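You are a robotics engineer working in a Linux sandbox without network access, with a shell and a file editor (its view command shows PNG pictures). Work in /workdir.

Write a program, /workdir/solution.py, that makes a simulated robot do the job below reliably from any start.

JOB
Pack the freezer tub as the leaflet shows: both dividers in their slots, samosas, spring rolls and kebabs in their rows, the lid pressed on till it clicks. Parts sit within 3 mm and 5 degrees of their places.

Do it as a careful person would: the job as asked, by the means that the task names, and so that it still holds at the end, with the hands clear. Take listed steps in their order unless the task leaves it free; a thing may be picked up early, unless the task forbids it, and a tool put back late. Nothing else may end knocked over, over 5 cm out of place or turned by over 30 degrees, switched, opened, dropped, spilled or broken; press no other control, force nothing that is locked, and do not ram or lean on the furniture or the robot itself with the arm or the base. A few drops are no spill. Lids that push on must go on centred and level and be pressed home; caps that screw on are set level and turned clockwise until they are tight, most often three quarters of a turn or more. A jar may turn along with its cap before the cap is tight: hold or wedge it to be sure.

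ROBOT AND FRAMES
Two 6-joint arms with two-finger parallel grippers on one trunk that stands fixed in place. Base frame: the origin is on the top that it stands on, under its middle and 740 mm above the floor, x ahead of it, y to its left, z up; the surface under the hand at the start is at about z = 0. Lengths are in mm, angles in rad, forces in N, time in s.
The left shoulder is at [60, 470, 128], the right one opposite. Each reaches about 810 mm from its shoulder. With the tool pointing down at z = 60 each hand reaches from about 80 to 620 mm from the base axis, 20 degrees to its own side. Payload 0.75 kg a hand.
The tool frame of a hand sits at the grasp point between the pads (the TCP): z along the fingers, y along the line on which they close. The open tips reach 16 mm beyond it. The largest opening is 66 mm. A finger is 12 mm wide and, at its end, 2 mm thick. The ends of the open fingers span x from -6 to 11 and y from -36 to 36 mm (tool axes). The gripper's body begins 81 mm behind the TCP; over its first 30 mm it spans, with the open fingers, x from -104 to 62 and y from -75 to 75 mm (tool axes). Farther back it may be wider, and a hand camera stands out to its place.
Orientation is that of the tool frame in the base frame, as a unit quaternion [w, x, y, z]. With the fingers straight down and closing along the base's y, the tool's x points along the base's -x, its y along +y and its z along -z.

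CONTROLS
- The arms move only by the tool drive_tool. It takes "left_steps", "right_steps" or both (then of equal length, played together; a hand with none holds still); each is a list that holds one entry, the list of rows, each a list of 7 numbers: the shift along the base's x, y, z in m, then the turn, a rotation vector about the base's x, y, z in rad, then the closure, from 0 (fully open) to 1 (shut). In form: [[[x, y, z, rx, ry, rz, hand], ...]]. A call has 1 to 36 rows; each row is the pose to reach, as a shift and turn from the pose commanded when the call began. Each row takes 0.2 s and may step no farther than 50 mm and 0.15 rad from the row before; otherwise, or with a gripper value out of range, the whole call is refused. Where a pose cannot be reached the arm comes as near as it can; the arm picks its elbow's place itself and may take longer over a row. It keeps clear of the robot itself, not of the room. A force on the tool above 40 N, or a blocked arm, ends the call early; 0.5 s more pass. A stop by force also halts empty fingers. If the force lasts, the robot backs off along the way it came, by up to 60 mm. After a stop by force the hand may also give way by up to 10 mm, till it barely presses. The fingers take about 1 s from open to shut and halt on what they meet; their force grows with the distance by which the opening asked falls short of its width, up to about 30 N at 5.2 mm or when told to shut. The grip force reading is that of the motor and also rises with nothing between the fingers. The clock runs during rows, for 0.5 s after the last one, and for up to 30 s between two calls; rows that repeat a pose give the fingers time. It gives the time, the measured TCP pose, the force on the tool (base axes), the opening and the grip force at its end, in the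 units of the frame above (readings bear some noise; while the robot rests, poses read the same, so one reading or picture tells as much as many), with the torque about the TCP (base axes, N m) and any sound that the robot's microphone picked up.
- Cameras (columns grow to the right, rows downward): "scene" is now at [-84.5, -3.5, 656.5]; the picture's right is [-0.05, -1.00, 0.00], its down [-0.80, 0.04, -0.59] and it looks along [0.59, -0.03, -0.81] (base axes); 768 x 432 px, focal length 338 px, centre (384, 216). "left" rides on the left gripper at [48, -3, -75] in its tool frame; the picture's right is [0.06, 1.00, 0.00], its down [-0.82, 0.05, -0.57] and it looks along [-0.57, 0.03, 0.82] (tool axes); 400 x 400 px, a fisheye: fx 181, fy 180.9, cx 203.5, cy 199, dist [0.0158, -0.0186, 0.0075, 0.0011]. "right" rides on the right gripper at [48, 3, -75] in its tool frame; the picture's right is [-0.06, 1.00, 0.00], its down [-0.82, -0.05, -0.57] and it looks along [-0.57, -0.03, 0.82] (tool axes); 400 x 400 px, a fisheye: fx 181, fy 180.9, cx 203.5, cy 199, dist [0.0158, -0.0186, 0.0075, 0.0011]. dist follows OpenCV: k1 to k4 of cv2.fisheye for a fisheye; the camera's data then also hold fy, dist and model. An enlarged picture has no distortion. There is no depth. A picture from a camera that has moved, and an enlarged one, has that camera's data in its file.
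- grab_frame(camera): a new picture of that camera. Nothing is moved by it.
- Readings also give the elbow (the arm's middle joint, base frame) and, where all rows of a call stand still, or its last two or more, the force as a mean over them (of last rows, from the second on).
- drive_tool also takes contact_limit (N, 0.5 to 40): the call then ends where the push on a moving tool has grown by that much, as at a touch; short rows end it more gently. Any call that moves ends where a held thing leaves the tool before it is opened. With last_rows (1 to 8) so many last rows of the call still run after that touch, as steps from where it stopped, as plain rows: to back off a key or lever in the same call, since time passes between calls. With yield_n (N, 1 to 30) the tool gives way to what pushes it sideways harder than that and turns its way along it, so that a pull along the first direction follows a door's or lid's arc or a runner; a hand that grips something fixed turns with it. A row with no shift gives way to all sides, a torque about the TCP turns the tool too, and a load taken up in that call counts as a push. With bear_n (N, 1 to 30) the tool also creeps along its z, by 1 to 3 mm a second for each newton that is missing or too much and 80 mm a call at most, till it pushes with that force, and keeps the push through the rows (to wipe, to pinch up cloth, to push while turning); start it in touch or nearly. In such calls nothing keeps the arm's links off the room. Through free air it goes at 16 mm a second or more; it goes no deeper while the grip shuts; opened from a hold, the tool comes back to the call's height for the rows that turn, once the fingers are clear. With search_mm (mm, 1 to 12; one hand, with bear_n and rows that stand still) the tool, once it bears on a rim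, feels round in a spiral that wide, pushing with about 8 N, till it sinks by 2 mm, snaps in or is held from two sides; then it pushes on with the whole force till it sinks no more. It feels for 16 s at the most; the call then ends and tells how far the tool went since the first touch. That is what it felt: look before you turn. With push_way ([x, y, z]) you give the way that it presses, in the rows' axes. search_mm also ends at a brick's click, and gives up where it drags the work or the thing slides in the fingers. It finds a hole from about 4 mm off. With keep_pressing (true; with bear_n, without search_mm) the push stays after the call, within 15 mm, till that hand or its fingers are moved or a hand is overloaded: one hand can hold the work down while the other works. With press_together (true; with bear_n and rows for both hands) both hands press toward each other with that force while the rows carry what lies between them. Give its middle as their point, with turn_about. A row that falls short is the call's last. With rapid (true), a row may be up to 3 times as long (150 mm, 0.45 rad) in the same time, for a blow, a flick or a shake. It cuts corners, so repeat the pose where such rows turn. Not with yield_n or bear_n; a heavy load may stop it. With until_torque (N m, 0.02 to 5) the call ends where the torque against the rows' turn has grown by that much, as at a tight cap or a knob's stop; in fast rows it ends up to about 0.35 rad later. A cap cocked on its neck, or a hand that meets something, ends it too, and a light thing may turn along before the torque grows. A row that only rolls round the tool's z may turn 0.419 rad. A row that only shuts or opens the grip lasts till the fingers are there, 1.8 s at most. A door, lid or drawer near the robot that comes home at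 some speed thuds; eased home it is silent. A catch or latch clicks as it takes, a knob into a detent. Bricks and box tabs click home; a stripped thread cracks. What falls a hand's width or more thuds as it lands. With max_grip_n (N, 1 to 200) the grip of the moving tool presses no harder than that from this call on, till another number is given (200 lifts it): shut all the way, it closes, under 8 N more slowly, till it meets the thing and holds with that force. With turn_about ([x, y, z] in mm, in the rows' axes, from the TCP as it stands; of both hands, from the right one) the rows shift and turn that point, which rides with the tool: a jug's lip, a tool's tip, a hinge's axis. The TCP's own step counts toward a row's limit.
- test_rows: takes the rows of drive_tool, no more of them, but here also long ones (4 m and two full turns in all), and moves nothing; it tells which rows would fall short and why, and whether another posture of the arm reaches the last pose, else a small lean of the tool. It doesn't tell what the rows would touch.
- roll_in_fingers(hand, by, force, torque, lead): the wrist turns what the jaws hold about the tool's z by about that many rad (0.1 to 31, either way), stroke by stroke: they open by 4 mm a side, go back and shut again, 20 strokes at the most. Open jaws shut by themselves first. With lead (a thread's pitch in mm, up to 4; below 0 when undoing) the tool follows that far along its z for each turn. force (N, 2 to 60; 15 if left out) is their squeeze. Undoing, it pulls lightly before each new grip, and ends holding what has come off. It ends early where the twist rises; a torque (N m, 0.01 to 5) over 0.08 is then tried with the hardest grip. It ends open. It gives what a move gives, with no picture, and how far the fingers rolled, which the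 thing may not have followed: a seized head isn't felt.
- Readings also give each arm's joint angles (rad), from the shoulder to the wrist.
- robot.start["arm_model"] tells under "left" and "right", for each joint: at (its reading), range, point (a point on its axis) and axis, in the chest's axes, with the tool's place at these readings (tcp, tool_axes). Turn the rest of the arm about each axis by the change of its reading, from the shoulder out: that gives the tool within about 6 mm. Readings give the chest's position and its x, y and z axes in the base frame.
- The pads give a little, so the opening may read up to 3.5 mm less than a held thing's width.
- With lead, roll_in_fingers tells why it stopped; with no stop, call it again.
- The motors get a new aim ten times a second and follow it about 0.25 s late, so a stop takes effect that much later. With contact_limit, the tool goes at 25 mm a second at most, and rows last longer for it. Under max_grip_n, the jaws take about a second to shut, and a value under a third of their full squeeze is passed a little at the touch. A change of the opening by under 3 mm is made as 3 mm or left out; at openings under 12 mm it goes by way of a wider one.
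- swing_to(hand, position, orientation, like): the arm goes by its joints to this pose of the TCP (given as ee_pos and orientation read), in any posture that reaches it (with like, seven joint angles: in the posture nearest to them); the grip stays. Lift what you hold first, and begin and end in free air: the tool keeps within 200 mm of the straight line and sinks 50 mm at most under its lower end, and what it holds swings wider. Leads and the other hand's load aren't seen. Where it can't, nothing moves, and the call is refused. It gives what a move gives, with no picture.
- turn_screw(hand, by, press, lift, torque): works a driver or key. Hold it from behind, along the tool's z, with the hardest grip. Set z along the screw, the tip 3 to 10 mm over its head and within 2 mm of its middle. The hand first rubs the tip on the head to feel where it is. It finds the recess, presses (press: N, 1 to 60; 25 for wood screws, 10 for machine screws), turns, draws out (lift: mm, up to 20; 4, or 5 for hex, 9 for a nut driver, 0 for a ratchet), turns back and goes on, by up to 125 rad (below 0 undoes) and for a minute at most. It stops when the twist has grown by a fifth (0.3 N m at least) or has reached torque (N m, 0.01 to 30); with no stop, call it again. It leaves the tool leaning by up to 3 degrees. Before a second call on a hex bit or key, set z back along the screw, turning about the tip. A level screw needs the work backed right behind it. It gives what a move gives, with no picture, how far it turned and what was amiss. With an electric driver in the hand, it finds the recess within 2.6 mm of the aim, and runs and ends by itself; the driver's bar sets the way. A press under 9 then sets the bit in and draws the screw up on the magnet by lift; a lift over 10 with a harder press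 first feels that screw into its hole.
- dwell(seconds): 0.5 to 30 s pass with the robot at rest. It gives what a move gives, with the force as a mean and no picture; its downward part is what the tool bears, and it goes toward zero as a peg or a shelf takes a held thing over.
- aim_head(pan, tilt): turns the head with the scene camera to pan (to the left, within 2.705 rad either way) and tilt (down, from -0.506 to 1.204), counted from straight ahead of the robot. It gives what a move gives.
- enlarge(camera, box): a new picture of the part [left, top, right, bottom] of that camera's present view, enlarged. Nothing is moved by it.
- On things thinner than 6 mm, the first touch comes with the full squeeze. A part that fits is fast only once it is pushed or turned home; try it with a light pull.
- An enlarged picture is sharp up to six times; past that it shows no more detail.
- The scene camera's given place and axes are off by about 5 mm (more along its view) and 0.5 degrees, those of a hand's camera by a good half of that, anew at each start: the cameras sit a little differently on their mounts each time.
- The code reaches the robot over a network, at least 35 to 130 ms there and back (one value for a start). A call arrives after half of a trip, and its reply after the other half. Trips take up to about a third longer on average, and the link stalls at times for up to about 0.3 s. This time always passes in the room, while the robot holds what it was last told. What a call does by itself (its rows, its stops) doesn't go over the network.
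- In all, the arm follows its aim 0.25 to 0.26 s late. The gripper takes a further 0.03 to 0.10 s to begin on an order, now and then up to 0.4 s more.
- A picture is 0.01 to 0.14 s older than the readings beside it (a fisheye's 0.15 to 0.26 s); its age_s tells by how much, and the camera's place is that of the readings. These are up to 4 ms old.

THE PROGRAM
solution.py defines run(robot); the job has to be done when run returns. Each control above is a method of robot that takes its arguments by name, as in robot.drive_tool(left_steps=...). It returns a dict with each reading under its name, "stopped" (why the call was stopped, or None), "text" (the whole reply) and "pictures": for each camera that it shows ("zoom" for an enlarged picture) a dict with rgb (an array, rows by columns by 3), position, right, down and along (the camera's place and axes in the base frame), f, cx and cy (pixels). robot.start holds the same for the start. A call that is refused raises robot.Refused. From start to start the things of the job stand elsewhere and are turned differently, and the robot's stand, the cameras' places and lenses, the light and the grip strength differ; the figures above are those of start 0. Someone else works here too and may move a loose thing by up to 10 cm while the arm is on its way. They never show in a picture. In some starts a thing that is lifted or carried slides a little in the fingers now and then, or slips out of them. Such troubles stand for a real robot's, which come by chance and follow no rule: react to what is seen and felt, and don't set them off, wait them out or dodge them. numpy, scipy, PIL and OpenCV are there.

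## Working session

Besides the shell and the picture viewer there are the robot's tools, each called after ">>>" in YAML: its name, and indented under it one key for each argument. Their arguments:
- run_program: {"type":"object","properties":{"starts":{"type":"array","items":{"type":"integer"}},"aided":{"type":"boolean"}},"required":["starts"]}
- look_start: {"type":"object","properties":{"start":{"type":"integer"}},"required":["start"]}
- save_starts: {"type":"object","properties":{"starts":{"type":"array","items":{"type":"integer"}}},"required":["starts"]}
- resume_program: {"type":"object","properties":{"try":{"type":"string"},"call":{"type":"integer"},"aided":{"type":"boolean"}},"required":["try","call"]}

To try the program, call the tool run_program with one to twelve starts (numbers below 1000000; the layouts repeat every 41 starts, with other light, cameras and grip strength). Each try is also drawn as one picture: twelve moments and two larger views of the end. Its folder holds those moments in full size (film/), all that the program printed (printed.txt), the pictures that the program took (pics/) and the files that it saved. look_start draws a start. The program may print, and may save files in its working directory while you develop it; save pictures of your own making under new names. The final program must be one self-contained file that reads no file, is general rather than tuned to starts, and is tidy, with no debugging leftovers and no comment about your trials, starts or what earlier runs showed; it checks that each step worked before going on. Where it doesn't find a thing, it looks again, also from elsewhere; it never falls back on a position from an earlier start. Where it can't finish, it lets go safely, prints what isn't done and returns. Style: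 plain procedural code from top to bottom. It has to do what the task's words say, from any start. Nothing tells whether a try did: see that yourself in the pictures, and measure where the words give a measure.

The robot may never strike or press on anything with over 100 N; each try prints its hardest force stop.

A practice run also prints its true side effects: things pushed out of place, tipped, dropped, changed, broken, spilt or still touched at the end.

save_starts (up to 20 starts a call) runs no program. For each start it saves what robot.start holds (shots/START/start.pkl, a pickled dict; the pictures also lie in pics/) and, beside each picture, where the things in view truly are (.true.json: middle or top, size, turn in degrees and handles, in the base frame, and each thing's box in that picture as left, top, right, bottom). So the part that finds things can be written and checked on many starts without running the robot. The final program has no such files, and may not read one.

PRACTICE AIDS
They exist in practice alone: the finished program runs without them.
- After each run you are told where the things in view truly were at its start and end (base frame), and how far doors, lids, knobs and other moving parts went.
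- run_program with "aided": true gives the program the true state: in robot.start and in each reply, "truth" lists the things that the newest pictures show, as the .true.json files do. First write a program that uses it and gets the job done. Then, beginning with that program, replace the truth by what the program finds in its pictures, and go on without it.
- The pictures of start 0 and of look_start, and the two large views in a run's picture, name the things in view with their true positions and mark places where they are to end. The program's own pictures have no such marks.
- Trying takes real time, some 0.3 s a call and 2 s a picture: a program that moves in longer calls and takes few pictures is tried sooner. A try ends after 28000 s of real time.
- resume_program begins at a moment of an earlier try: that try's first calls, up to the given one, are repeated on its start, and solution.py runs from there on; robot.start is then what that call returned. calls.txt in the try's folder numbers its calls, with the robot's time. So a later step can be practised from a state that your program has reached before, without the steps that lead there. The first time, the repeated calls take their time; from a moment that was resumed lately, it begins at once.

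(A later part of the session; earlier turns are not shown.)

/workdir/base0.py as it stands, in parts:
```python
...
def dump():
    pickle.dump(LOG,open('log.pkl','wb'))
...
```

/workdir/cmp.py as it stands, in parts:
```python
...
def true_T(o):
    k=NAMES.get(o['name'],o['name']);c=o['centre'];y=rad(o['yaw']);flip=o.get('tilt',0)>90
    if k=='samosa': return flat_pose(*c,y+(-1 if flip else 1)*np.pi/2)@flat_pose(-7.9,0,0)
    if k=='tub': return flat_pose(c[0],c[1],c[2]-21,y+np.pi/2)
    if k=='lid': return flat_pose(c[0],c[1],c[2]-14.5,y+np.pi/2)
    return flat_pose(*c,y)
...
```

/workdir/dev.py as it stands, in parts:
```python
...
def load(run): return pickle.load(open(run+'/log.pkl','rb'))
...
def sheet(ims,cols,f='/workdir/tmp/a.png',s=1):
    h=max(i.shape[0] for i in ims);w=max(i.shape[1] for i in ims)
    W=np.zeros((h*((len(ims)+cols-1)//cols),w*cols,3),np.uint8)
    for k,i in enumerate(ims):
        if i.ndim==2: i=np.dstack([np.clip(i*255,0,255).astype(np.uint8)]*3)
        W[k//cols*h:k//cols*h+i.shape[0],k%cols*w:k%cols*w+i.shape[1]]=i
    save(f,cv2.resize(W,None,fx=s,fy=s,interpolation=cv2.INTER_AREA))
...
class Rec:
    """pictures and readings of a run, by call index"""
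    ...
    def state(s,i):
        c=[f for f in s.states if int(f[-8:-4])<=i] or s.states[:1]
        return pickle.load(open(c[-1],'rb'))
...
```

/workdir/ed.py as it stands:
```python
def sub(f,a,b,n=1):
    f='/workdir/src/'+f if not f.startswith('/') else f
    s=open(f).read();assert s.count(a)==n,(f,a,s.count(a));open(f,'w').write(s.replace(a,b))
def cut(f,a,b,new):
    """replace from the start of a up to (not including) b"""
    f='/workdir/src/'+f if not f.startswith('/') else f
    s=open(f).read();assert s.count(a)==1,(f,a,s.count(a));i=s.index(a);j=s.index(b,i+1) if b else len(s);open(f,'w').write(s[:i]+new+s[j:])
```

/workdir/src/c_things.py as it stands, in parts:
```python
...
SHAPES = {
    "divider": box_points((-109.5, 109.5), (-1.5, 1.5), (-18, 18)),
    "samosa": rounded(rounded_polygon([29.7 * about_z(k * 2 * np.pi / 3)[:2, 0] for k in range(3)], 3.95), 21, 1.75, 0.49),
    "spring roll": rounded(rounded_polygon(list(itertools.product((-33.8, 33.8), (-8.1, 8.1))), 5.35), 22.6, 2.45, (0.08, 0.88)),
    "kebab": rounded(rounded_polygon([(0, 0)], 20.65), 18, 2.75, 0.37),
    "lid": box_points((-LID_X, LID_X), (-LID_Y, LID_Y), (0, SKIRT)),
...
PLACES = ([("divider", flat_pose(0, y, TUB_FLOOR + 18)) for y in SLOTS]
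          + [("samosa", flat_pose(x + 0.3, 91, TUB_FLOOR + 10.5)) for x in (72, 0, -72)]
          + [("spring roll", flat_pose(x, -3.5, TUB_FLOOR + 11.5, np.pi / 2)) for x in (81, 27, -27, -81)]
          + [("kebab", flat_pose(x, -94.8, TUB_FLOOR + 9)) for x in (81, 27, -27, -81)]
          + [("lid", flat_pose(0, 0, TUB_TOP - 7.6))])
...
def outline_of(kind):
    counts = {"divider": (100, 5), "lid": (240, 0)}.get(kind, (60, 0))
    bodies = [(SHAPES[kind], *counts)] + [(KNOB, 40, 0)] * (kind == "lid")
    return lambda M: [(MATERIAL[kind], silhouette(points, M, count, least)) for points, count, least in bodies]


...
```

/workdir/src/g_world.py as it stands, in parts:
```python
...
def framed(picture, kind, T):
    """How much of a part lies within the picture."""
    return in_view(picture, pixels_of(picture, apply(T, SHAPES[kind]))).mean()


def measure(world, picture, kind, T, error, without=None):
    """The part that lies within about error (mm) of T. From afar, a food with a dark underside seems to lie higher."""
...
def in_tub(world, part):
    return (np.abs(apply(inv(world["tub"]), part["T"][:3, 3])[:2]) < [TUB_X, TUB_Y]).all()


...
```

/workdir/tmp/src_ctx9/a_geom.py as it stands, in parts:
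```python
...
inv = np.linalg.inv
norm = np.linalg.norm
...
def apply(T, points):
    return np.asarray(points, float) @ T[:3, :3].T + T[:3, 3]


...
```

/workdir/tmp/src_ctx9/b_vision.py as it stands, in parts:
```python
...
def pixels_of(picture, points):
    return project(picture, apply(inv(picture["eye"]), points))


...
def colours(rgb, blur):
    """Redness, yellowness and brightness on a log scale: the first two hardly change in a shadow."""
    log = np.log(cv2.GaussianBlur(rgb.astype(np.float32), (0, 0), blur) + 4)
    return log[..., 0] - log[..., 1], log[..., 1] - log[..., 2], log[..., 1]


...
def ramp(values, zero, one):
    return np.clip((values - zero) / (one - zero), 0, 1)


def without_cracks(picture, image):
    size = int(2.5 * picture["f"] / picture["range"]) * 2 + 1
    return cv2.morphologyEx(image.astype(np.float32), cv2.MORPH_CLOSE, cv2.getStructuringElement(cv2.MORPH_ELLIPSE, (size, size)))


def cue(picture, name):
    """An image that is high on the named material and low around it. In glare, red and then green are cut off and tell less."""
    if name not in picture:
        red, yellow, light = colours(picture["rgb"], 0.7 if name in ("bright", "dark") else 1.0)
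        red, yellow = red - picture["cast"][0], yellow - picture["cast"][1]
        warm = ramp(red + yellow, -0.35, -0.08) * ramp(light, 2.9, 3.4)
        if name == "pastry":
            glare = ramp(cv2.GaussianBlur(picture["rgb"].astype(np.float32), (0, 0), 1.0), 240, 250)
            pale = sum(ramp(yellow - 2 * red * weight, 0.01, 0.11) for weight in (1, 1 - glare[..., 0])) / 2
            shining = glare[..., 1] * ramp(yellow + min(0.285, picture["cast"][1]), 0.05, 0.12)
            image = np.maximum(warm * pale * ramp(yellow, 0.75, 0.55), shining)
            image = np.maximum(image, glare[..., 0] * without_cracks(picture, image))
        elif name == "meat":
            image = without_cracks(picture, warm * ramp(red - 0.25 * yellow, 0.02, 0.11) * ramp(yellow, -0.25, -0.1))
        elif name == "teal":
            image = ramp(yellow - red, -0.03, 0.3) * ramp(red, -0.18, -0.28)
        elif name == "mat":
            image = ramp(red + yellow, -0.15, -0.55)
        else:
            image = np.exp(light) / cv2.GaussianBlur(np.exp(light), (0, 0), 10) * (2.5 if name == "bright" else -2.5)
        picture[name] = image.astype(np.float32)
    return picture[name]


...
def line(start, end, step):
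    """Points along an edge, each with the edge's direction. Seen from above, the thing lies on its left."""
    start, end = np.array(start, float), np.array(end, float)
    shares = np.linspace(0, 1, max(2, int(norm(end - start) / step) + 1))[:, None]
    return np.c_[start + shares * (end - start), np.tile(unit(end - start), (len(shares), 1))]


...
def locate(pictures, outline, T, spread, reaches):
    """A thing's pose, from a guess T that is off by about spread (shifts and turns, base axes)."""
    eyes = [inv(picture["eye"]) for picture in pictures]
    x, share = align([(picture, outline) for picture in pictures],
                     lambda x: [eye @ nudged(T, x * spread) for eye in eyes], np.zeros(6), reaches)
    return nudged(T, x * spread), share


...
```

View /workdir/tmp/a.png

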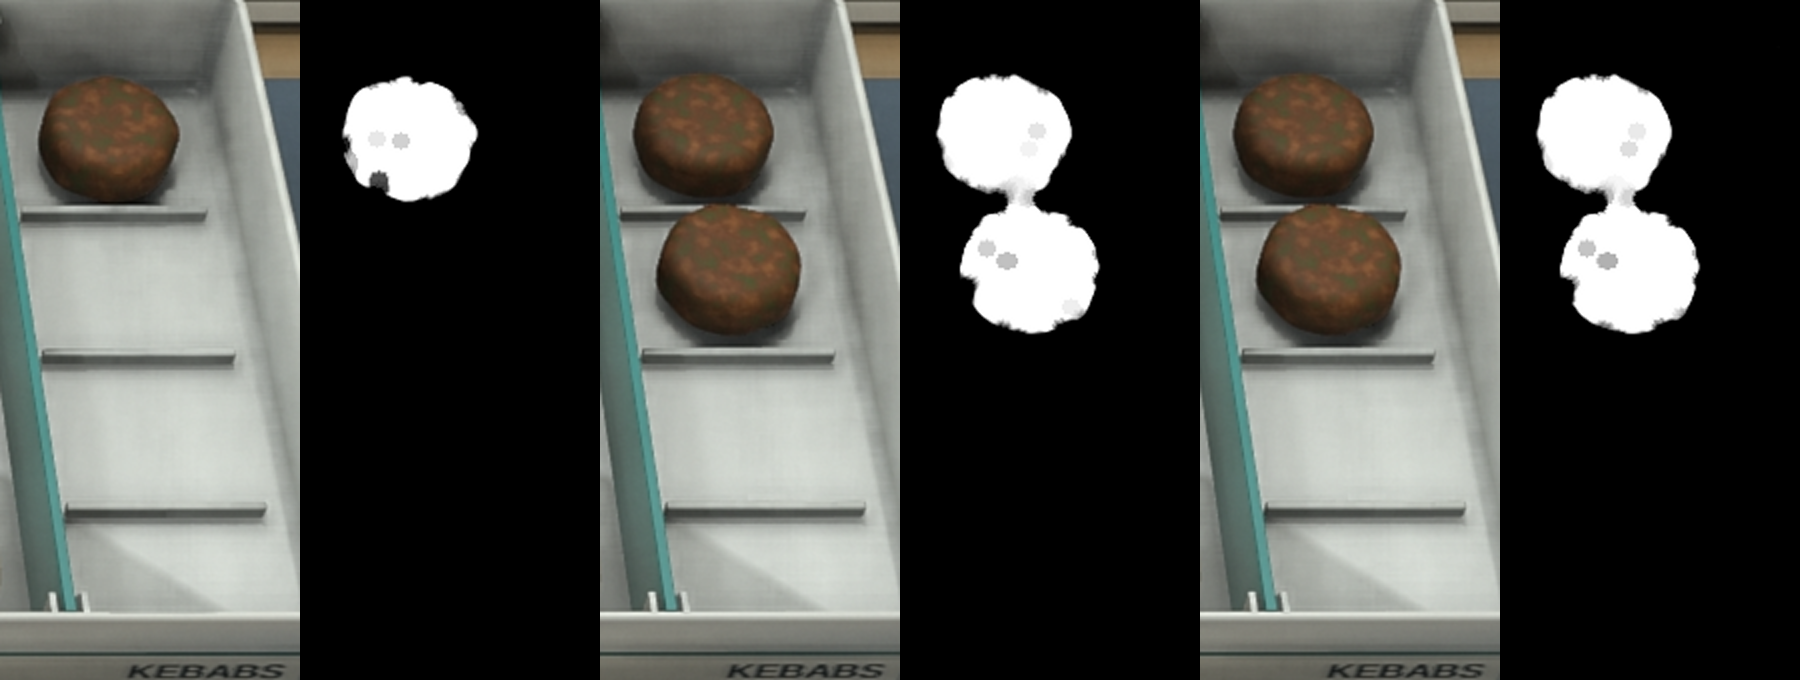

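```bash
cd /workdir && python - <<'EOF'
import glob,re,numpy as np
rows={}
for f in sorted(glob.glob('runs/04[349]_start*/notes.txt')):
    s=[]
    for l in open(f):
        m=re.match(r'\s*\d+\s+= (\d+) true',l)
        if m and 9<=int(m.group(1))<=12:
            try: s.append(float(l.split()[-1]))
            except: pass
    if s: print(f.split('/')[1],len(s),'min %.2f med %.2f'%(min(s),np.median(s)), 'around',sum('around' in l for l in open(f)))
EOF
for f in t7[0-8].py; do echo "--- $f"; head -c 420 $f; echo; done; cat cmp.py | head -50
```

```text
043_start140 4 min 0.82 med 0.85 around 0
043_start211 4 min 0.80 med 0.93 around 0
043_start304 5 min 0.84 med 0.85 around 0
043_start343 6 min 0.72 med 0.78 around 0
043_start346 4 min 0.77 med 0.80 around 1
043_start376 4 min 0.78 med 0.84 around 0
044_start218 4 min 0.87 med 0.91 around 0
044_start264 4 min 0.75 med 0.78 around 0
044_start296 4 min 0.85 med 0.85 around 0
044_start335 4 min 0.86 med 0.88 around 0
044_start336 6 min 0.75 med 0.80 around 0
044_start370 7 min 0.72 med 0.73 around 1
044_start371 5 min 0.83 med 0.90 around 0
044_start378 4 min 0.72 med 0.83 around 0
044_start423 5 min 0.73 med 0.82 around 0
049_start61 4 min 0.78 med 0.86 around 0
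049_start62 5 min 0.78 med 0.87 around 0
049_start63 5 min 0.78 med 0.87 around 0
049_start64 7 min 0.78 med 0.88 around 0
049_start65 5 min 0.73 med 0.78 around 0
049_start66 4 min 0.86 med 0.89 around 0
049_start67 5 min 0.72 med 0.78 around 0
049_start68 16 min 0.63 med 0.79 around 2
049_start69 4 min 0.75 med 0.79 around 0
049_start70 6 min 0.72 med 0.82 around 0
--- t70.py
exec(open('dev.py').read())
def note(*a): print(*a)
class Replay:
    """gives back the recorded replies in order"""
    def __init__(s,r,i=1):
        s.R=Rec(r);s.i=i
    def nxt(s,name,kw):
        while s.R.L[s.i][0]!=name or s.R.L[s.i][1].get('camera')!=kw.get('camera'): s.i+=1
        n,k,r=s.R.L[s.i]
        if s.i in s.R.files:
            key=next(iter(r['pictures']));r=dict(r,pictures={key:dict(r['pictures'
--- t71.py
exec(open('t70.py').read().split("if __name__")[0])
_ls=level_scene
def level_scene(scene,things,views):
    r=_ls(scene,things,views);print('  level',difference(scene['eye'],given(scene))[2:5]*[1,57,57],[T[:2,3] for T in r]);return r
_ft=find_tub
def find_tub(robot,world):
    print('  before',world['tub'][:2,3]);r=_ft(robot,world);print('  find',world['tub'][:2,3],r[1]);global PIC;PIC=(r[0],world['tub']);return r
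i
--- t72.py
exec(open('t70.py').read().split("if __name__")[0])
from multiprocessing import Pool
def note(*a): pass
_ft=find_tub
def find_tub(robot,world):
    r=_ft(robot,world);global PIC;PIC=r;return r
def one(r):
    try:
        rb=Replay(r)
        aims=[l[1] for l in rb.R.L if l[0]=='aim_head']
        if not aims: return None
        if '370' in r[-3:]: rb.i=[i for i,l in enumerate(rb.R.L) if l[0]=='aim_head'][1]
       
--- t73.py
exec(open('dev.py').read())
import json
from multiprocessing import Pool
def one(d):
    st=pickle.load(open(d+'/start.pkl','rb'));sc=st['pictures']['scene']
    sc=dict(sc,eye=given(sc),range=750,blocks=[]);sc['cast']=colour_cast(sc['rgb'][170:380,130:640])
    tr=json.load(open(glob.glob(d+'/pics/*scene.true.json')[0]));tr=tr if isinstance(tr,list) else tr['things']
    t=[x for x in tr if 'tub' in x['name']][0]
  
--- t74.py
exec(open('dev.py').read())
ims=[]
for d in ('shots/173','shots/248'):
    st=pickle.load(open(d+'/start.pkl','rb'));sc=st['pictures']['scene']
    sc=dict(sc,eye=given(sc),range=750,blocks=[]);sc['cast']=colour_cast(sc['rgb'][170:380,130:640])
    mat,=candidates(sc,"mat",MAT,0,rad(np.arange(-6,7,1)),1)
    mat,_=locate([sc],mat_outline,mat,np.array([10,10,1e-3,1e-5,1e-5,0.03]),(14,10,6))
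    tub=search_tub(sc,mat)

--- t75.py
exec(open('dev.py').read())
def note(*a): pass
def inspect_pictures(R,i):
    idx=sorted(k for k in R.files if k<=i)
    out=[];k=len(idx)-1
    scene=R.pic(idx[k]);k-=1
    while R.L[idx[k]][1]['camera']=='scene': k-=1
    hands=[]
    while R.L[idx[k]][0]=='grab_frame' and R.L[idx[k]][1]['camera']!='scene' and R.pic(idx[k])['opening']>60 and len(hands)<4: hands.insert(0,dict(R.pic(idx[k]),range=300));k-=1
    retur
--- t76.py
exec(open('t75.py').read().split("if __name__")[0])
R=Rec('runs/044_start172');arms,world=R.state(119)
part=min([p for p in world['parts'] if p['kind']=='divider'],key=lambda p:p['T'][0,3]);part['T']=world['tub']@PLACES[0][1]
P=inspect_pictures(R,119)
f=search_fallen(world,P,part);print(f['share'],f['T'][:3,3],slot_of(world,f) is not None)
# what would win if the divider were believed elsewhere
_ff=fit_fallen;F=[]
de
--- t77.py
from dev import *
import os,re
out=[]
for r in sorted(sum([glob.glob('runs/%s_start*'%a) for a in sys.argv[1:]],[])):
    if not os.path.exists(r+'/log.pkl'): continue
    R=Rec(r);count=0
    for n,(end,t) in enumerate(R.notes):
        if not t.startswith('inspect'): continue
        mv=[u for _,u in R.notes[:n] if u.startswith('MOVE')][-1];m=re.search(r'from \[(.*?)\]',mv)
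        if 'divider' not in mv or not m o
--- t78.py
from dev import *
import re,os
ims=[cv2.imread(f)[...,::-1] for f in ('runs/047_start21/v0077_seen.jpg','runs/047_start21/v0080_again.jpg','runs/044_start172/v0078_seen.jpg','runs/044_start172/v0082_again.jpg')]
sheet(ims,4)
S={}
for f in sorted(glob.glob('runs/0[2-4]*/notes.txt')):
    if f[5:8]<'027': continue
    kind=None
    for l in open(f):
        m=re.search(r'MOVE \d+ (divider|samosa|spring roll|kebab|lid)'


# ---- development only
NAMES={'teal divider':'divider','clear lid':'lid','freezer tub':'tub'}
def true_T(o):
    k=NAMES.get(o['name'],o['name']);c=o['centre'];y=rad(o['yaw']);flip=o.get('tilt',0)>90
    if k=='samosa': return flat_pose(*c,y+(-1 if flip else 1)*np.pi/2)@flat_pose(-7.9,0,0)
    if k=='tub': return flat_pose(c[0],c[1],c[2]-21,y+np.pi/2)
    if k=='lid': return flat_pose(c[0],c[1],c[2]-14.5,y+np.pi/2)
    return flat_pose(*c,y)
def versus(part,truth,tub):
    tt=[true_T(o) for o in truth if o['name']=='freezer tub'];bias=(tub-tt[0])[:3,3]*[1,1,0] if tt else 0
    os_=[o for o in truth if NAMES.get(o['name'],o['name'])==part['kind']]
    if not os_: return None
    o=min(os_,key=lambda o:norm(true_T(o)[:3,3]+bias-part['T'][:3,3]));T=true_T(o)
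    dy=0 if part['kind']=='kebab' else np.degrees(wrap(yaw_of(part['T'])-yaw_of(T),2*np.pi/SYMMETRY[part['kind']]))
    return np.r_[part['T'][:3,3]-T[:3,3]-bias,dy,np.degrees(tilt_of(part['T'])),o.get('tilt',0)]
LAST={}
def true_errors():
    truth=[o for l in TAP.log[-3:] for o in l[2].get('truth',[])]
    tt=[true_T(o) for o in truth if o['name']=='freezer tub'];out={}
    for n,(kind,place) in enumerate(PLACES):
        es=[(place_error(kind,place,inv(tt[0])@true_T(o)),o.get('tilt',0)) for o in truth if tt and NAMES.get(o['name'],o['name'])==kind]
        if es: out[n]=min(es,key=lambda e:norm(e[0][:3]))
    return out
def place_error(kind,place,D): return np.r_[(D-place)[:3,3],0 if kind=='kebab' else np.degrees(wrap(yaw_of(D)-yaw_of(place),2*np.pi/SYMMETRY[kind]))]
def report(world,tries):
    te=true_errors()
    for n,(kind,place) in enumerate(PLACES):
        ps=[p for p in world['parts'] if p['kind']==kind]
        if not ps or not tries[n] or offset(kind,inv(world['tub'])@min(ps,key=lambda p:offset(kind,inv(world['tub'])@p['T'],place))['T'],place)>25: continue
        p=min(ps,key=lambda p:offset(kind,inv(world['tub'])@p['T'],place));e=place_error(kind,place,inv(world['tub'])@p['T'])
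        key=(tries[n],tuple((e/2.5).round()))
        if n in LAST and LAST[n][0]==tries[n] and norm(LAST[n][1]-e)<1.2: continue
        LAST[n]=(tries[n],e)
        note('    =',n,'true',*te.get(n,()),'scene',e,p['share'])
    for kind in SHAPES:
        if lacking(world['parts'],kind): note('    LACKING',kind)
def note_move(n,move):
    if not move: return note('MOVE',n,PLACES[n][0],'none')
    note('MOVE',n,PLACES[n][0],move['arm']['name'],'from',move['start'][:3,3],'cost',move['cost'],'drop',move.get('drop'),'lean',np.degrees([tilt_of(move['grasp']['tool']),tilt_of(move['start']@move['grasp']['tool'])]),'w',round(move['grasp'].get('width',0)),*[k for k in('aside',) if move.get(k)],*(['RAKE',move['sweep']] if 'sweep' in move else []),*(['push',move['way'],move.get('aim')] if 'way' in move else []))
def summary(world,tries):
    te=true_errors();print('tries',''.join('%x'%t for t in tries),'worst',max([(round(float(norm(e[0][:2])),1),n) for n,e in te.items()],default=0),max([(round(float(abs(e[0][3])),1),n) for n,e in te.items()],default=0))
def rel(name):
    """true pose of the highest such thing in the tub's frame"""
    t=[o for o in TAP.truth or [] if o['name']==name];u=[o for o in TAP.truth or [] if o['name']=='freezer tub']
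    if not(t and u): return None
    o=max(t,key=lambda o:(o['centre'][0]>300,o['centre'][2],-o['centre'][1]))
    return np.r_[(inv(true_T(u[0]))@true_T(o))[:3,3],wrap(o['yaw']-u[0]['yaw'],90),o['tilt']],np.array(u[0]['centre'][:2]+[u[0]['yaw']])
```

```bash
cd /workdir && cat > t80.py <<'EOF'
exec(open('/workdir/dev.py').read())
import re,os
from multiprocessing import Pool
def note(*a): pass
def one(r):
    out=[]
    try: R=Rec(r)
    except Exception as e: return out
    for f in R.states:
        i=int(f[-8:-4]);arms,world=pickle.load(open(f,'rb'))
        ks=[p for p in world['parts'] if p['kind']=='kebab']
        idx=[k for k in R.files if i-3<k<=i and R.L[k][1]['camera']=='scene']
        if len(idx)<3: continue
        truth=[o for k in idx for o in R.L[k][2].get('truth',[])]
        tt=[true_T(o) for o in truth if o['name']=='freezer tub']
        if not tt: continue
        intub=[p for p in ks if in_tub(world,p)]
        if not intub and f!=R.states[0]: continue
        for p in intub or ks:
            tr=[true_T(o) for o in truth if o['name']=='kebab']
            if not tr: continue
            tr=min((world['tub']@inv(tt[0])@t for t in tr),key=lambda t:norm((t-p['T'])[:3,3]))
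            if norm((tr-p['T'])[:3,3])>10: continue
            pics=[dict(R.L[k][2]['pictures']['zoom'],rgb=np.zeros(cv2.imread(R.files[k]).shape,np.uint8),eye=world['scene']['eye']) for k in idx]
            n=max(range(3),key=lambda n:(framed(pics[n],'kebab',p['T']),pics[n]['f']))
            pic={k:v for k,v in pics[n].items() if k!='rgb'}
            out.append(dict(run=r,call=i,file=R.files[idx[n]],pic=dict(pic,cast=world['scene']['cast'],range=750,blocks=[]),world={k:world[k] for k in ('tub','mat','leaflet','rack') if k in world}|{'parts':[{k:q[k] for k in ('kind','T','share','known') if k in q} for q in world['parts']]},T=p['T'],true=tr,tub=bool(intub)))
    return out
if __name__=='__main__':
    runs=[r for r in sorted(glob.glob('runs/0[34]*_start*')) if os.path.exists(r+'/log.pkl') and os.path.exists(r+'/notes.txt') and r[5:8]>='036']
    C=sum(Pool(os.cpu_count()).map(one,runs),[])
    print(len(runs),len(C),sum(c['tub'] for c in C),len({c['run'] for c in C if c['tub']}))
    pickle.dump(C,open('tmp/kebabs.pkl','wb'))
EOF
nproc; time python t80.py
cat > t81.py <<'EOF'
exec(open('/workdir/dev.py').read())
C=pickle.load(open('tmp/kebabs.pkl','rb'))
seen=set();ims=[]
rng=np.random.default_rng(0)
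for c in [C[i] for i in rng.permutation(len(C))]:
    if (c['run'],c['tub']) in seen or len(ims)>=40: continue
    seen.add((c['run'],c['tub']))
    p=dict(c['pic'],rgb=cv2.imread(c['file'])[...,::-1].copy())
    u=pixels_of(p,c['T'][:3,3][None])[0];h=32*p['f']/750
    crop=lambda im:cv2.resize(cv2.getRectSubPix(im,(int(2*h),int(2*h)),tuple(map(float,u))),(180,180),interpolation=cv2.INTER_CUBIC)
    ims+=[crop(p['rgb']),crop(cue(p,'meat'))]
sheet(ims,10)
EOF
python t81.py
```

```text
2
38 535 391 25
real	0m20.652s
user	0m24.274s
sys	0m1.747s
```

View /workdir/tmp/a.png

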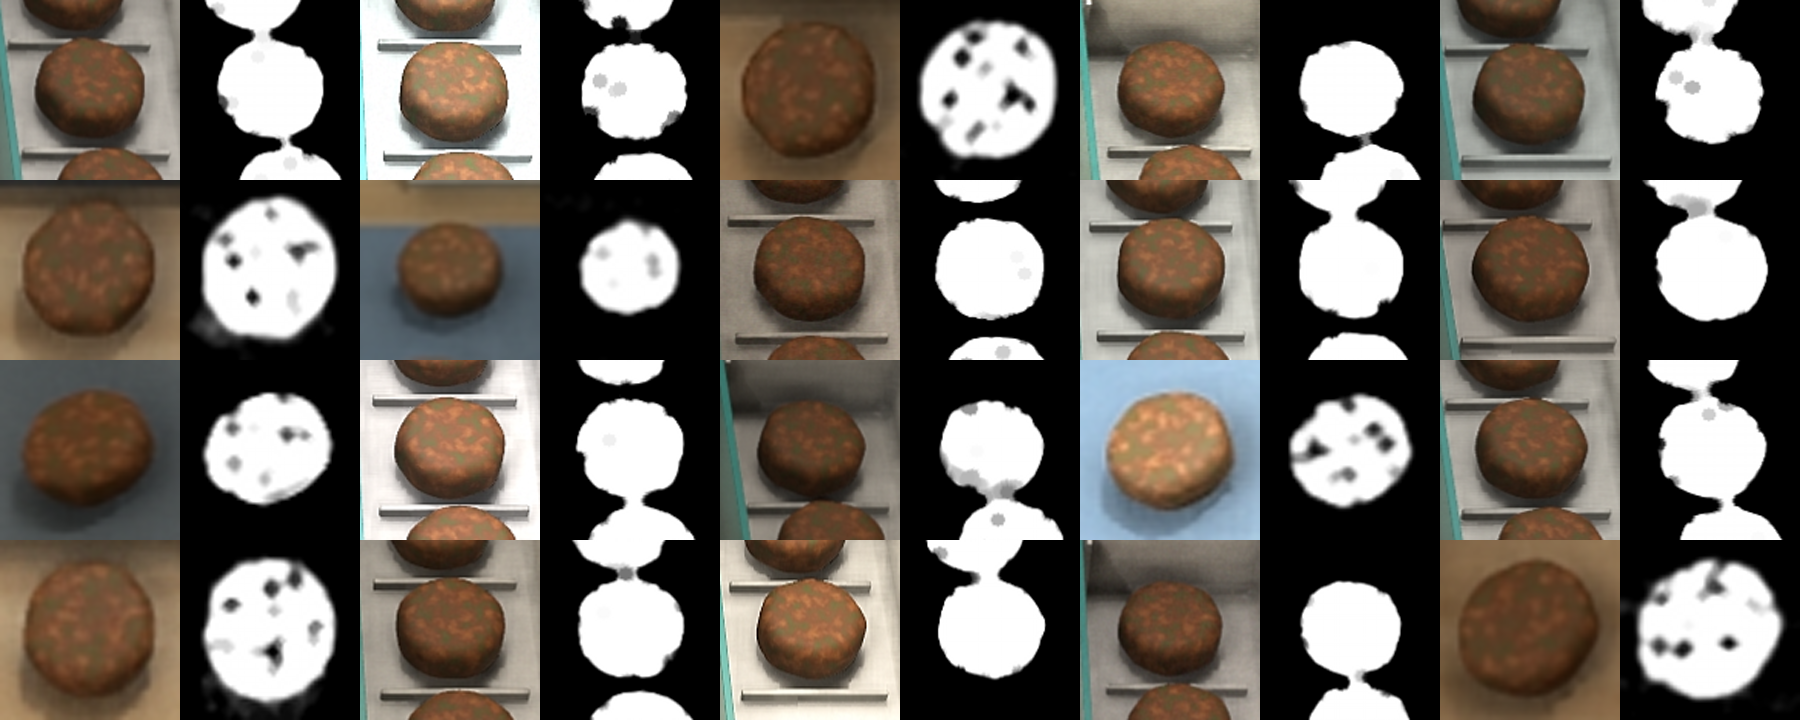

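```bash
cd /workdir && cat > t82.py <<'EOF'
exec(open('/workdir/dev.py').read())
import matplotlib;matplotlib.use('Agg');import matplotlib.pyplot as plt
C=pickle.load(open('tmp/kebabs.pkl','rb'))
rng=np.random.default_rng(0)
fig,ax=plt.subplots(1,3,figsize=(18,6));I=[];O=[[],[]]
for c in [C[i] for i in rng.permutation(len(C))[:250]]:
    p=dict(c['pic'],rgb=cv2.imread(c['file'])[...,::-1].copy())
    red,yellow,light=colours(p['rgb'],1.0);red=red-p['cast'][0];yellow=yellow-p['cast'][1]
    m=np.zeros(red.shape,np.uint8);cv2.fillConvexPoly(m,cv2.convexHull(pixels_of(p,apply(c['T'],SHAPES['kebab'])).round().astype(np.int32)),1)
    k=lambda mm:np.ones((int(mm*p['f']/750)*2+1,)*2)
    i=cv2.erode(m,k(2))>0;o=(cv2.dilate(m,k(6))>0)&~(cv2.dilate(m,k(2.5))>0)
    for sel,L in((i,I),(o,O[c['tub']])):
        v=np.c_[red[sel],yellow[sel],light[sel]]
        if len(v): L.append(v[rng.integers(0,len(v),150)])
for a,v,t in zip(ax,(I,O[1],O[0]),('kebab','around in tub','around on table')):
    v=np.vstack(v);s=a.scatter(v[:,0],v[:,1],c=v[:,2],s=1,vmin=3,vmax=5.5,cmap='jet');a.set_xlim(-.6,.6);a.set_ylim(-.8,.7);a.set_title(t);a.grid()
    y=np.array([-.8,.7]);a.plot(.25*y+.065,y,'k')
plt.colorbar(s);plt.tight_layout();plt.savefig('tmp/a.png',dpi=85)
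EOF
python t82.py
```

```text
Traceback (most recent call last):
  File "/workdir/t82.py", line 2, in <module>
    import matplotlib;matplotlib.use('Agg');import matplotlib.pyplot as plt
    ^^^^^^^^^^^^^^^^^
ModuleNotFoundError: No module named 'matplotlib'
```

View /workdir/tmp/a.png

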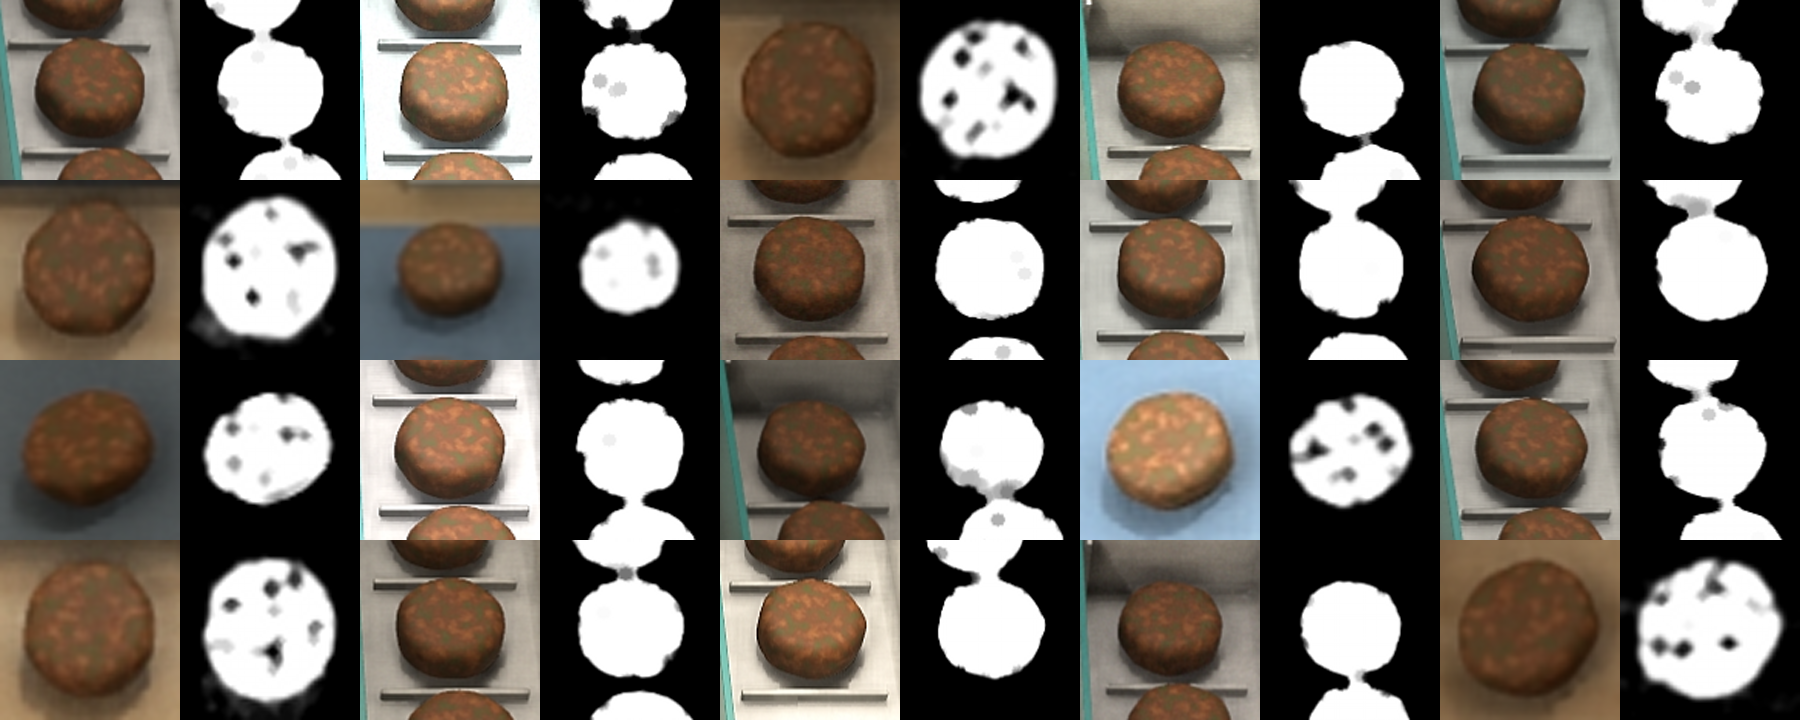

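```bash
cd /workdir && python - <<'EOF'
s=open('t82.py').read()
s=s.replace("import matplotlib;matplotlib.use('Agg');import matplotlib.pyplot as plt\n","").replace("fig,ax=plt.subplots(1,3,figsize=(18,6));","")
s=s[:s.index("for a,v,t in zip")]+'''
ims=[]
px=lambda r,y:(int((r+.6)*450),int((.7-y)*360))
for v,t in zip((I,O[1],O[0]),('kebab','around in tub','around on table')):
    v=np.vstack(v);im=np.full((540,540,3),255,np.uint8)
    for g in np.arange(-.8,.71,.2):
        cv2.line(im,px(g,-1),px(g,1),(200,200,200) if abs(g)>.01 else (0,0,0));cv2.line(im,px(-1,g),px(1,g),(200,200,200) if abs(g)>.01 else (0,0,0))
    col=cv2.applyColorMap((ramp(v[:,2],3,5.5)*255).astype(np.uint8)[:,None],cv2.COLORMAP_JET)[:,0,::-1]
    for q,c in zip(v,col): cv2.circle(im,px(q[0],q[1]),0,tuple(map(int,c)))
    cv2.line(im,px(.065-.2,-.8),px(.065+.175,.7),(0,0,0));cv2.putText(im,t,(5,20),0,.7,(0,0,0));ims.append(im)
sheet(ims,3)
'''
open('t82.py','w').write(s)
EOF
python t82.py
```

```text
(no output)
```

View /workdir/tmp/a.png

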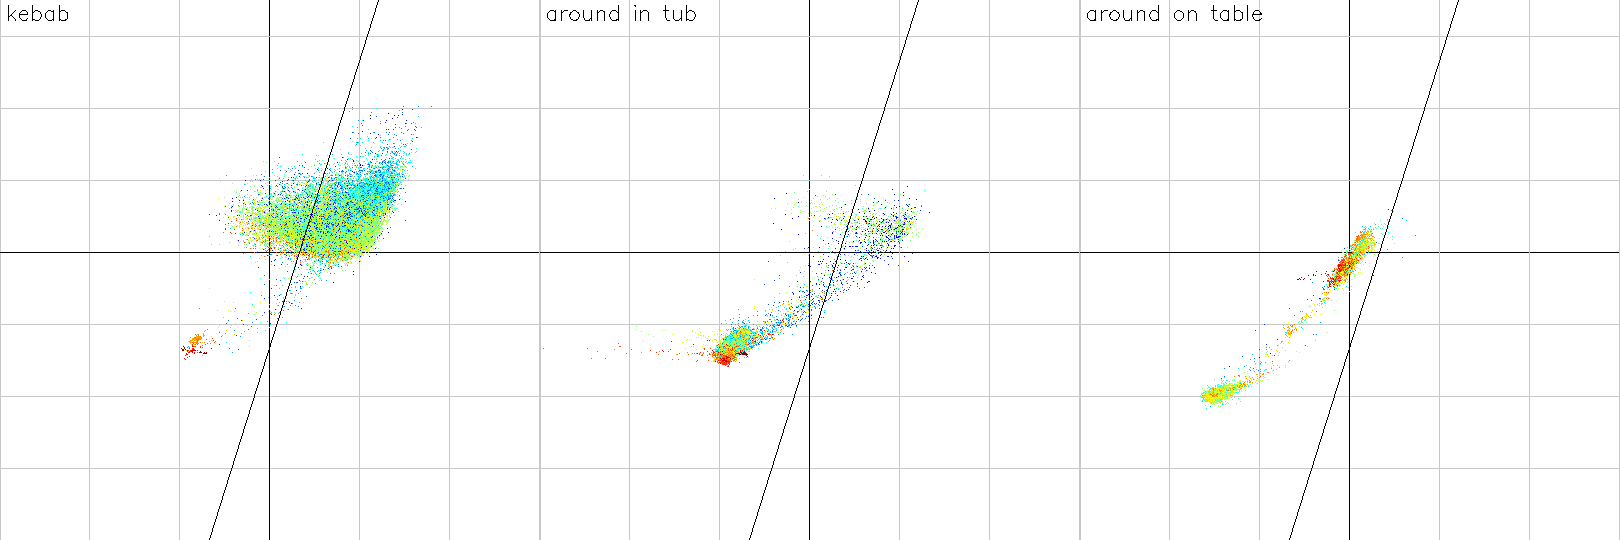

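```bash
cd /workdir && cat > t83.py <<'EOF'
exec(open('/workdir/dev.py').read())
from multiprocessing import Pool
def note(*a): pass
C=pickle.load(open('tmp/kebabs.pkl','rb'))
def disc(p,mm): 
    s=int(mm*p['f']/p['range'])*2+1
    return cv2.getStructuringElement(cv2.MORPH_ELLIPSE,(s,s))
def variant(p,v):
    red,yellow,light=colours(p['rgb'],1.0);red=red-p['cast'][0];yellow=yellow-p['cast'][1]
    warm=ramp(red+yellow,-.35,-.08)*ramp(light,2.9,3.4)
    food=(warm*ramp(yellow,-.25,-.1)).astype(np.float32);meat=(food*ramp(red-.25*yellow,.02,.11)).astype(np.float32)
    if v=='A': return without_cracks(p,meat)
    r=float(v[1:] or 2.5)
    if v[0] in 'BC':
        im=meat+cv2.morphologyEx(food-meat,cv2.MORPH_TOPHAT,disc(p,r))*cv2.dilate(meat,disc(p,r))
        return im if v[0]=='B' else without_cracks(p,im)
    if v[0]=='D':
        return food-cv2.morphologyEx(food-meat,cv2.MORPH_OPEN,disc(p,r))
V=sys.argv[1:]
def one(c):
    rgb=cv2.imread(c['file'])[...,::-1].copy();out=[]
    me=min(c['world']['parts'],key=lambda q:norm(q['T']-c['T']));me=me
    me['known']=False
    for v in V:
        p=dict(c['pic'],rgb=rgb);p['meat']=variant(p,v).astype(np.float32)
        f=measure(c['world'],p,'kebab',c['T'],4,me)
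        out.append(np.r_[f['share'],(f['T']-c['true'])[:3,3]])
    return out
if __name__=='__main__':
    sel=C[::2]
    O=np.array(Pool(2).map(one,sel));tub=np.array([c['tub'] for c in sel])
    for k,v in enumerate(V):
        for name,m in(('tub',tub),('table',~tub)):
            o=O[m,k];print(v,name,'share pct',np.percentile(o[:,0],[0,2,10,50]),'bias',o[:,1:].mean(0),'sd',o[:,1:].std(0),'err',np.percentile(norm(o[:,1:3],axis=1),[50,90,99]))
EOF
time python t83.py A B C B4 C4 D4
```

```text
A tub share pct [0.57 0.63 0.69 0.83] bias [-0.02 -0.19 -0.48] sd [0.82 0.47 0.13] err [0.75 1.5  2.25]
A table share pct [0.78 0.82 0.92 0.99] bias [-0.19  0.32 -0.12] sd [1.11 0.43 0.33] err [0.94 1.95 2.58]
B tub share pct [0.92 0.95 0.97 1.  ] bias [-0.35 -0.11 -0.05] sd [0.65 0.45 0.15] err [0.7  1.26 2.13]
B table share pct [0.83 0.88 0.95 1.  ] bias [-0.3   0.3  -0.01] sd [1.05 0.44 0.33] err [0.97 1.79 2.66]
C tub share pct [0.82 0.88 0.9  0.95] bias [-0.29 -0.13 -0.08] sd [0.65 0.44 0.13] err [0.7  1.23 2.  ]
C table share pct [0.82 0.88 0.97 1.  ] bias [-0.29  0.3  -0.02] sd [1.05 0.44 0.32] err [0.97 1.79 2.65]
B4 tub share pct [0.93 0.95 0.97 1.  ] bias [-0.36 -0.1  -0.04] sd [0.65 0.44 0.15] err [0.71 1.25 2.14]
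B4 table share pct [0.78 0.79 0.9  1.  ] bias [-0.32  0.3  -0.01] sd [1.04 0.45 0.32] err [0.98 1.74 2.88]
C4 tub share pct [0.82 0.88 0.9  0.95] bias [-0.3  -0.13 -0.08] sd [0.65 0.44 0.13] err [0.69 1.24 2.04]
C4 table share pct [0.78 0.79 0.9  1.  ] bias [-0.31  0.31 -0.02] sd [1.04 0.44 0.31] err [0.98 1.74 2.87]
D4 tub share pct [0.93 0.95 0.97 1.  ] bias [-0.36 -0.1  -0.04] sd [0.65 0.44 0.15] err [0.71 1.25 2.17]
D4 table share pct [0.78 0.79 0.9  1.  ] bias [-0.33  0.3  -0.01] sd [1.02 0.44 0.32] err [0.96 1.73 2.88]
real	0m44.125s
user	1m5.783s
sys	0m7.014s
```

```bash
cd /workdir && cat > t84.py <<'EOF'
exec(open('/workdir/t83.py').read().split("V=sys.argv")[0])
import re
def one(r):
    R=Rec(r);out=[];kind=None
    for i,t in R.notes:
        if t.startswith('MOVE'): kind='kebab' if 'kebab' in t else None
        w=t.split()[0]
        if kind and w in('seen','again','held'):
            k=max(k for k in R.files if k<=i);p=R.pic(k);world=R.state(k)[1]
            tr=[true_T(o) for o in R.L[k][2].get('truth',[]) if o['name']=='kebab']
            if not tr or 'arm' not in p: continue
            T=min(tr,key=lambda T:norm((T-p['arm']['tool'])[:3,3]))
            fits=[]
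            for v in 'AB':
                q=dict(p);q['meat']=variant(q,v).astype(np.float32)
                if v=='A': T,_=locate([q],outline_of('kebab'),T,np.array([12,12,5,.02,.02,1e-3]),(14,12,9,6,4,3))
                fits.append(locate([q],outline_of('kebab'),T,np.array([3,3,2,.03,.03,1e-3]),(4,3,2,1.5)))
            d=p['arm']['tool'][:3,:3].T@(fits[1][0]-fits[0][0])[:3,3]
            out.append([('seen','again','held').index(w),fits[0][1],fits[1][1],*d])
    return out
if __name__=='__main__':
    O=np.array(sum(Pool(2).map(one,sorted(glob.glob('runs/04[349]_start*'))),[]))
    for n,w in enumerate(('seen','again','held')):
        o=O[(O[:,0]==n)&(O[:,1:3].max(1)>.4)]
        print(w,len(o),'A',np.percentile(o[:,1],[0,5,50]),'B',np.percentile(o[:,2],[0,5,50]),'B-A tool',o[:,3:].mean(0),o[:,3:].std(0),abs(o[:,3:]).max(0))
EOF
time python t84.py
python - <<'EOF'
import glob,re,numpy as np
S={}
for f in sorted(glob.glob('/workdir/runs/04[349]_start*/notes.txt')):
    for l in open(f):
        m=re.match(r'\s*\d+\s+= (\d+) true',l)
        if m:
            try: S.setdefault(int(m.group(1)),[]).append(float(l.split()[-1]))
            except: pass
for n in sorted(S): print(n,len(S[n]),np.percentile(S[n],[0,5,50]).round(2))
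EOF
grep -n "without_cracks" src/*.py
```

```text
seen 164 A [0.53 0.82 0.98] B [0.58 0.83 1.  ] B-A tool [ 0.15 -0.   -0.51] [0.17 0.04 0.44] [0.71 0.25 1.85]
again 162 A [0.5  0.8  0.98] B [0.5  0.83 1.  ] B-A tool [ 0.13 -0.   -0.37] [0.15 0.03 0.3 ] [0.9  0.14 1.63]
held 156 A [0.49 0.73 0.96] B [0.52 0.74 0.98] B-A tool [ 0.22  0.01 -0.5 ] [0.13 0.06 0.26] [0.45 0.36 1.21]
0 25 [0.83 0.84 0.93]
1 25 [0.78 0.81 0.95]
2 68 [0.82 0.89 0.97]
3 32 [0.92 0.93 0.97]
4 27 [0.88 0.9  0.97]
5 29 [0.77 0.83 0.97]
6 31 [0.73 0.84 0.95]
7 28 [0.72 0.74 0.92]
8 33 [0.69 0.85 0.97]
9 35 [0.68 0.72 0.85]
10 34 [0.63 0.7  0.82]
11 33 [0.72 0.73 0.82]
12 29 [0.75 0.76 0.86]
src/b_vision.py:57:def without_cracks(picture, image):
src/b_vision.py:73:            image = np.maximum(image, glare[..., 0] * without_cracks(picture, image))
src/b_vision.py:75:            image = without_cracks(picture, warm * ramp(red - 0.25 * yellow, 0.02, 0.11) * ramp(yellow, -0.25, -0.1))
real	0m20.103s
user	0m34.450s
sys	0m0.621s
```

```bash
cd /workdir && cp -r src tmp/src_049 && python - <<'EOF'
from ed import *
cut("b_vision.py","def without_cracks","def cue(",'''def reshaped(picture, image, operation):
    """An image after a morphological operation with a disc that is about 5 mm wide on the things in the picture."""
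    size = int(2.5 * picture["f"] / picture["range"]) * 2 + 1
    return cv2.morphologyEx(image.astype(np.float32), operation, cv2.getStructuringElement(cv2.MORPH_ELLIPSE, (size, size)))


''')
sub("b_vision.py","glare[..., 0] * without_cracks(picture, image))","glare[..., 0] * reshaped(picture, image, cv2.MORPH_CLOSE))")
sub("b_vision.py",'''            image = without_cracks(picture, warm * ramp(red - 0.25 * yellow, 0.02, 0.11) * ramp(yellow, -0.25, -0.1))
''','''            brown = warm * ramp(yellow, -0.25, -0.1)
            image = brown * ramp(red - 0.25 * yellow, 0.02, 0.11)
            herbs = reshaped(picture, brown - image, cv2.MORPH_TOPHAT)
            image = image + herbs * reshaped(picture, image, cv2.MORPH_DILATE)
''')
EOF
sed -n 55,90p src/b_vision.py
cat > t85.py <<'EOF'
exec(open('/workdir/dev.py').read())
import re
L=[]
for r in sorted(glob.glob('runs/04[349]_start*')):
    for l in open(r+'/notes.txt'):
        m=re.match(r'\s*(\d+)\s+= (\d+) true',l)
        if m and 2<=int(m.group(2))<=8 and float(l.split()[-1])<.83: L.append((float(l.split()[-1]),r,int(m.group(1)),int(m.group(2)),l.strip()))
ims=[]
for s,r,i,n,l in sorted(L)[:8]:
    print(r,re.sub(r' +',' ',l))
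    R=Rec(r);k=[k for k in R.files if i-3<k<=i][0];p=R.pic(k);w=R.state(i)[1]
    T=w['tub']@PLACES[n][1];u=pixels_of(p,T[:3,3][None])[0];h=60*p['f']/750
    crop=lambda im:cv2.resize(cv2.getRectSubPix(im,(int(2*h),int(2*h)),tuple(map(float,u))),(300,300),interpolation=cv2.INTER_CUBIC)
    ims+=[crop(p['rgb']),crop(cue(p,'pastry'))]
sheet(ims,6)
EOF
python t85.py
```

```text
def reshaped(picture, image, operation):
    """An image after a morphological operation with a disc that is about 5 mm wide on the things in the picture."""
    size = int(2.5 * picture["f"] / picture["range"]) * 2 + 1
    return cv2.morphologyEx(image.astype(np.float32), operation, cv2.getStructuringElement(cv2.MORPH_ELLIPSE, (size, size)))


def cue(picture, name):
    """An image that is high on the named material and low around it. In glare, red and then green are cut off and tell less."""
    if name not in picture:
        red, yellow, light = colours(picture["rgb"], 0.7 if name in ("bright", "dark") else 1.0)
        red, yellow = red - picture["cast"][0], yellow - picture["cast"][1]
        warm = ramp(red + yellow, -0.35, -0.08) * ramp(light, 2.9, 3.4)
        if name == "pastry":
            glare = ramp(cv2.GaussianBlur(picture["rgb"].astype(np.float32), (0, 0), 1.0), 240, 250)
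            pale = sum(ramp(yellow - 2 * red * weight, 0.01, 0.11) for weight in (1, 1 - glare[..., 0])) / 2
            shining = glare[..., 1] * ramp(yellow + min(0.285, picture["cast"][1]), 0.05, 0.12)
            image = np.maximum(warm * pale * ramp(yellow, 0.75, 0.55), shining)
            image = np.maximum(image, glare[..., 0] * reshaped(picture, image, cv2.MORPH_CLOSE))
        elif name == "meat":
            brown = warm * ramp(yellow, -0.25, -0.1)
            image = brown * ramp(red - 0.25 * yellow, 0.02, 0.11)
            herbs = reshaped(picture, brown - image, cv2.MORPH_TOPHAT)
            image = image + herbs * reshaped(picture, image, cv2.MORPH_DILATE)
        elif name == "teal":
            image = ramp(yellow - red, -0.03, 0.3) * ramp(red, -0.18, -0.28)
        elif name == "mat":
            image = ramp(red + yellow, -0.15, -0.55)
        else:
            image = np.exp(light) / cv2.GaussianBlur(np.exp(light), (0, 0), 10) * (2.5 if name == "bright" else -2.5)
        picture[name] = image.astype(np.float32)
    return picture[name]


def top_view(picture, name, height, corner, size, scale):
runs/044_start370 667 = 8 true [1. 0.5 0.5 0. ] 0 scene [-0.9 0.1 -0.4 1.7] 0.69
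runs/044_start218 432 = 7 true [ 1. -0.5 0.5 0. ] 0 scene [ 0.1 -0.2 -0.3 -0.1] 0.72
runs/044_start370 405 = 7 true [ 1. -0.5 0.5 0. ] 0 scene [ 0.8 -0.2 -0.8 0. ] 0.73
runs/049_start69 517 = 6 true [-2. 3.5 0.5 0. ] 0 scene [-1.7 2.9 -0.2 0.5] 0.73
runs/044_start370 523 = 8 true [ 1. -0.5 0.5 0. ] 0 scene [ 0.7 -0.5 -0.5 0.4] 0.75
runs/049_start64 488 = 7 true [0. 2.5 0.5 1. ] 0 scene [ 0.4 2.4 -0.2 -0.8] 0.75
runs/044_start370 374 = 6 true [ 0. -1.5 0.5 0. ] 0 scene [ 0.3 -1.2 -0.8 -0.2] 0.77
runs/049_start69 487 = 5 true [-2. -1.5 0.5 0. ] 0 scene [-1.3 -1.2 -0.1 -0.1] 0.77
```

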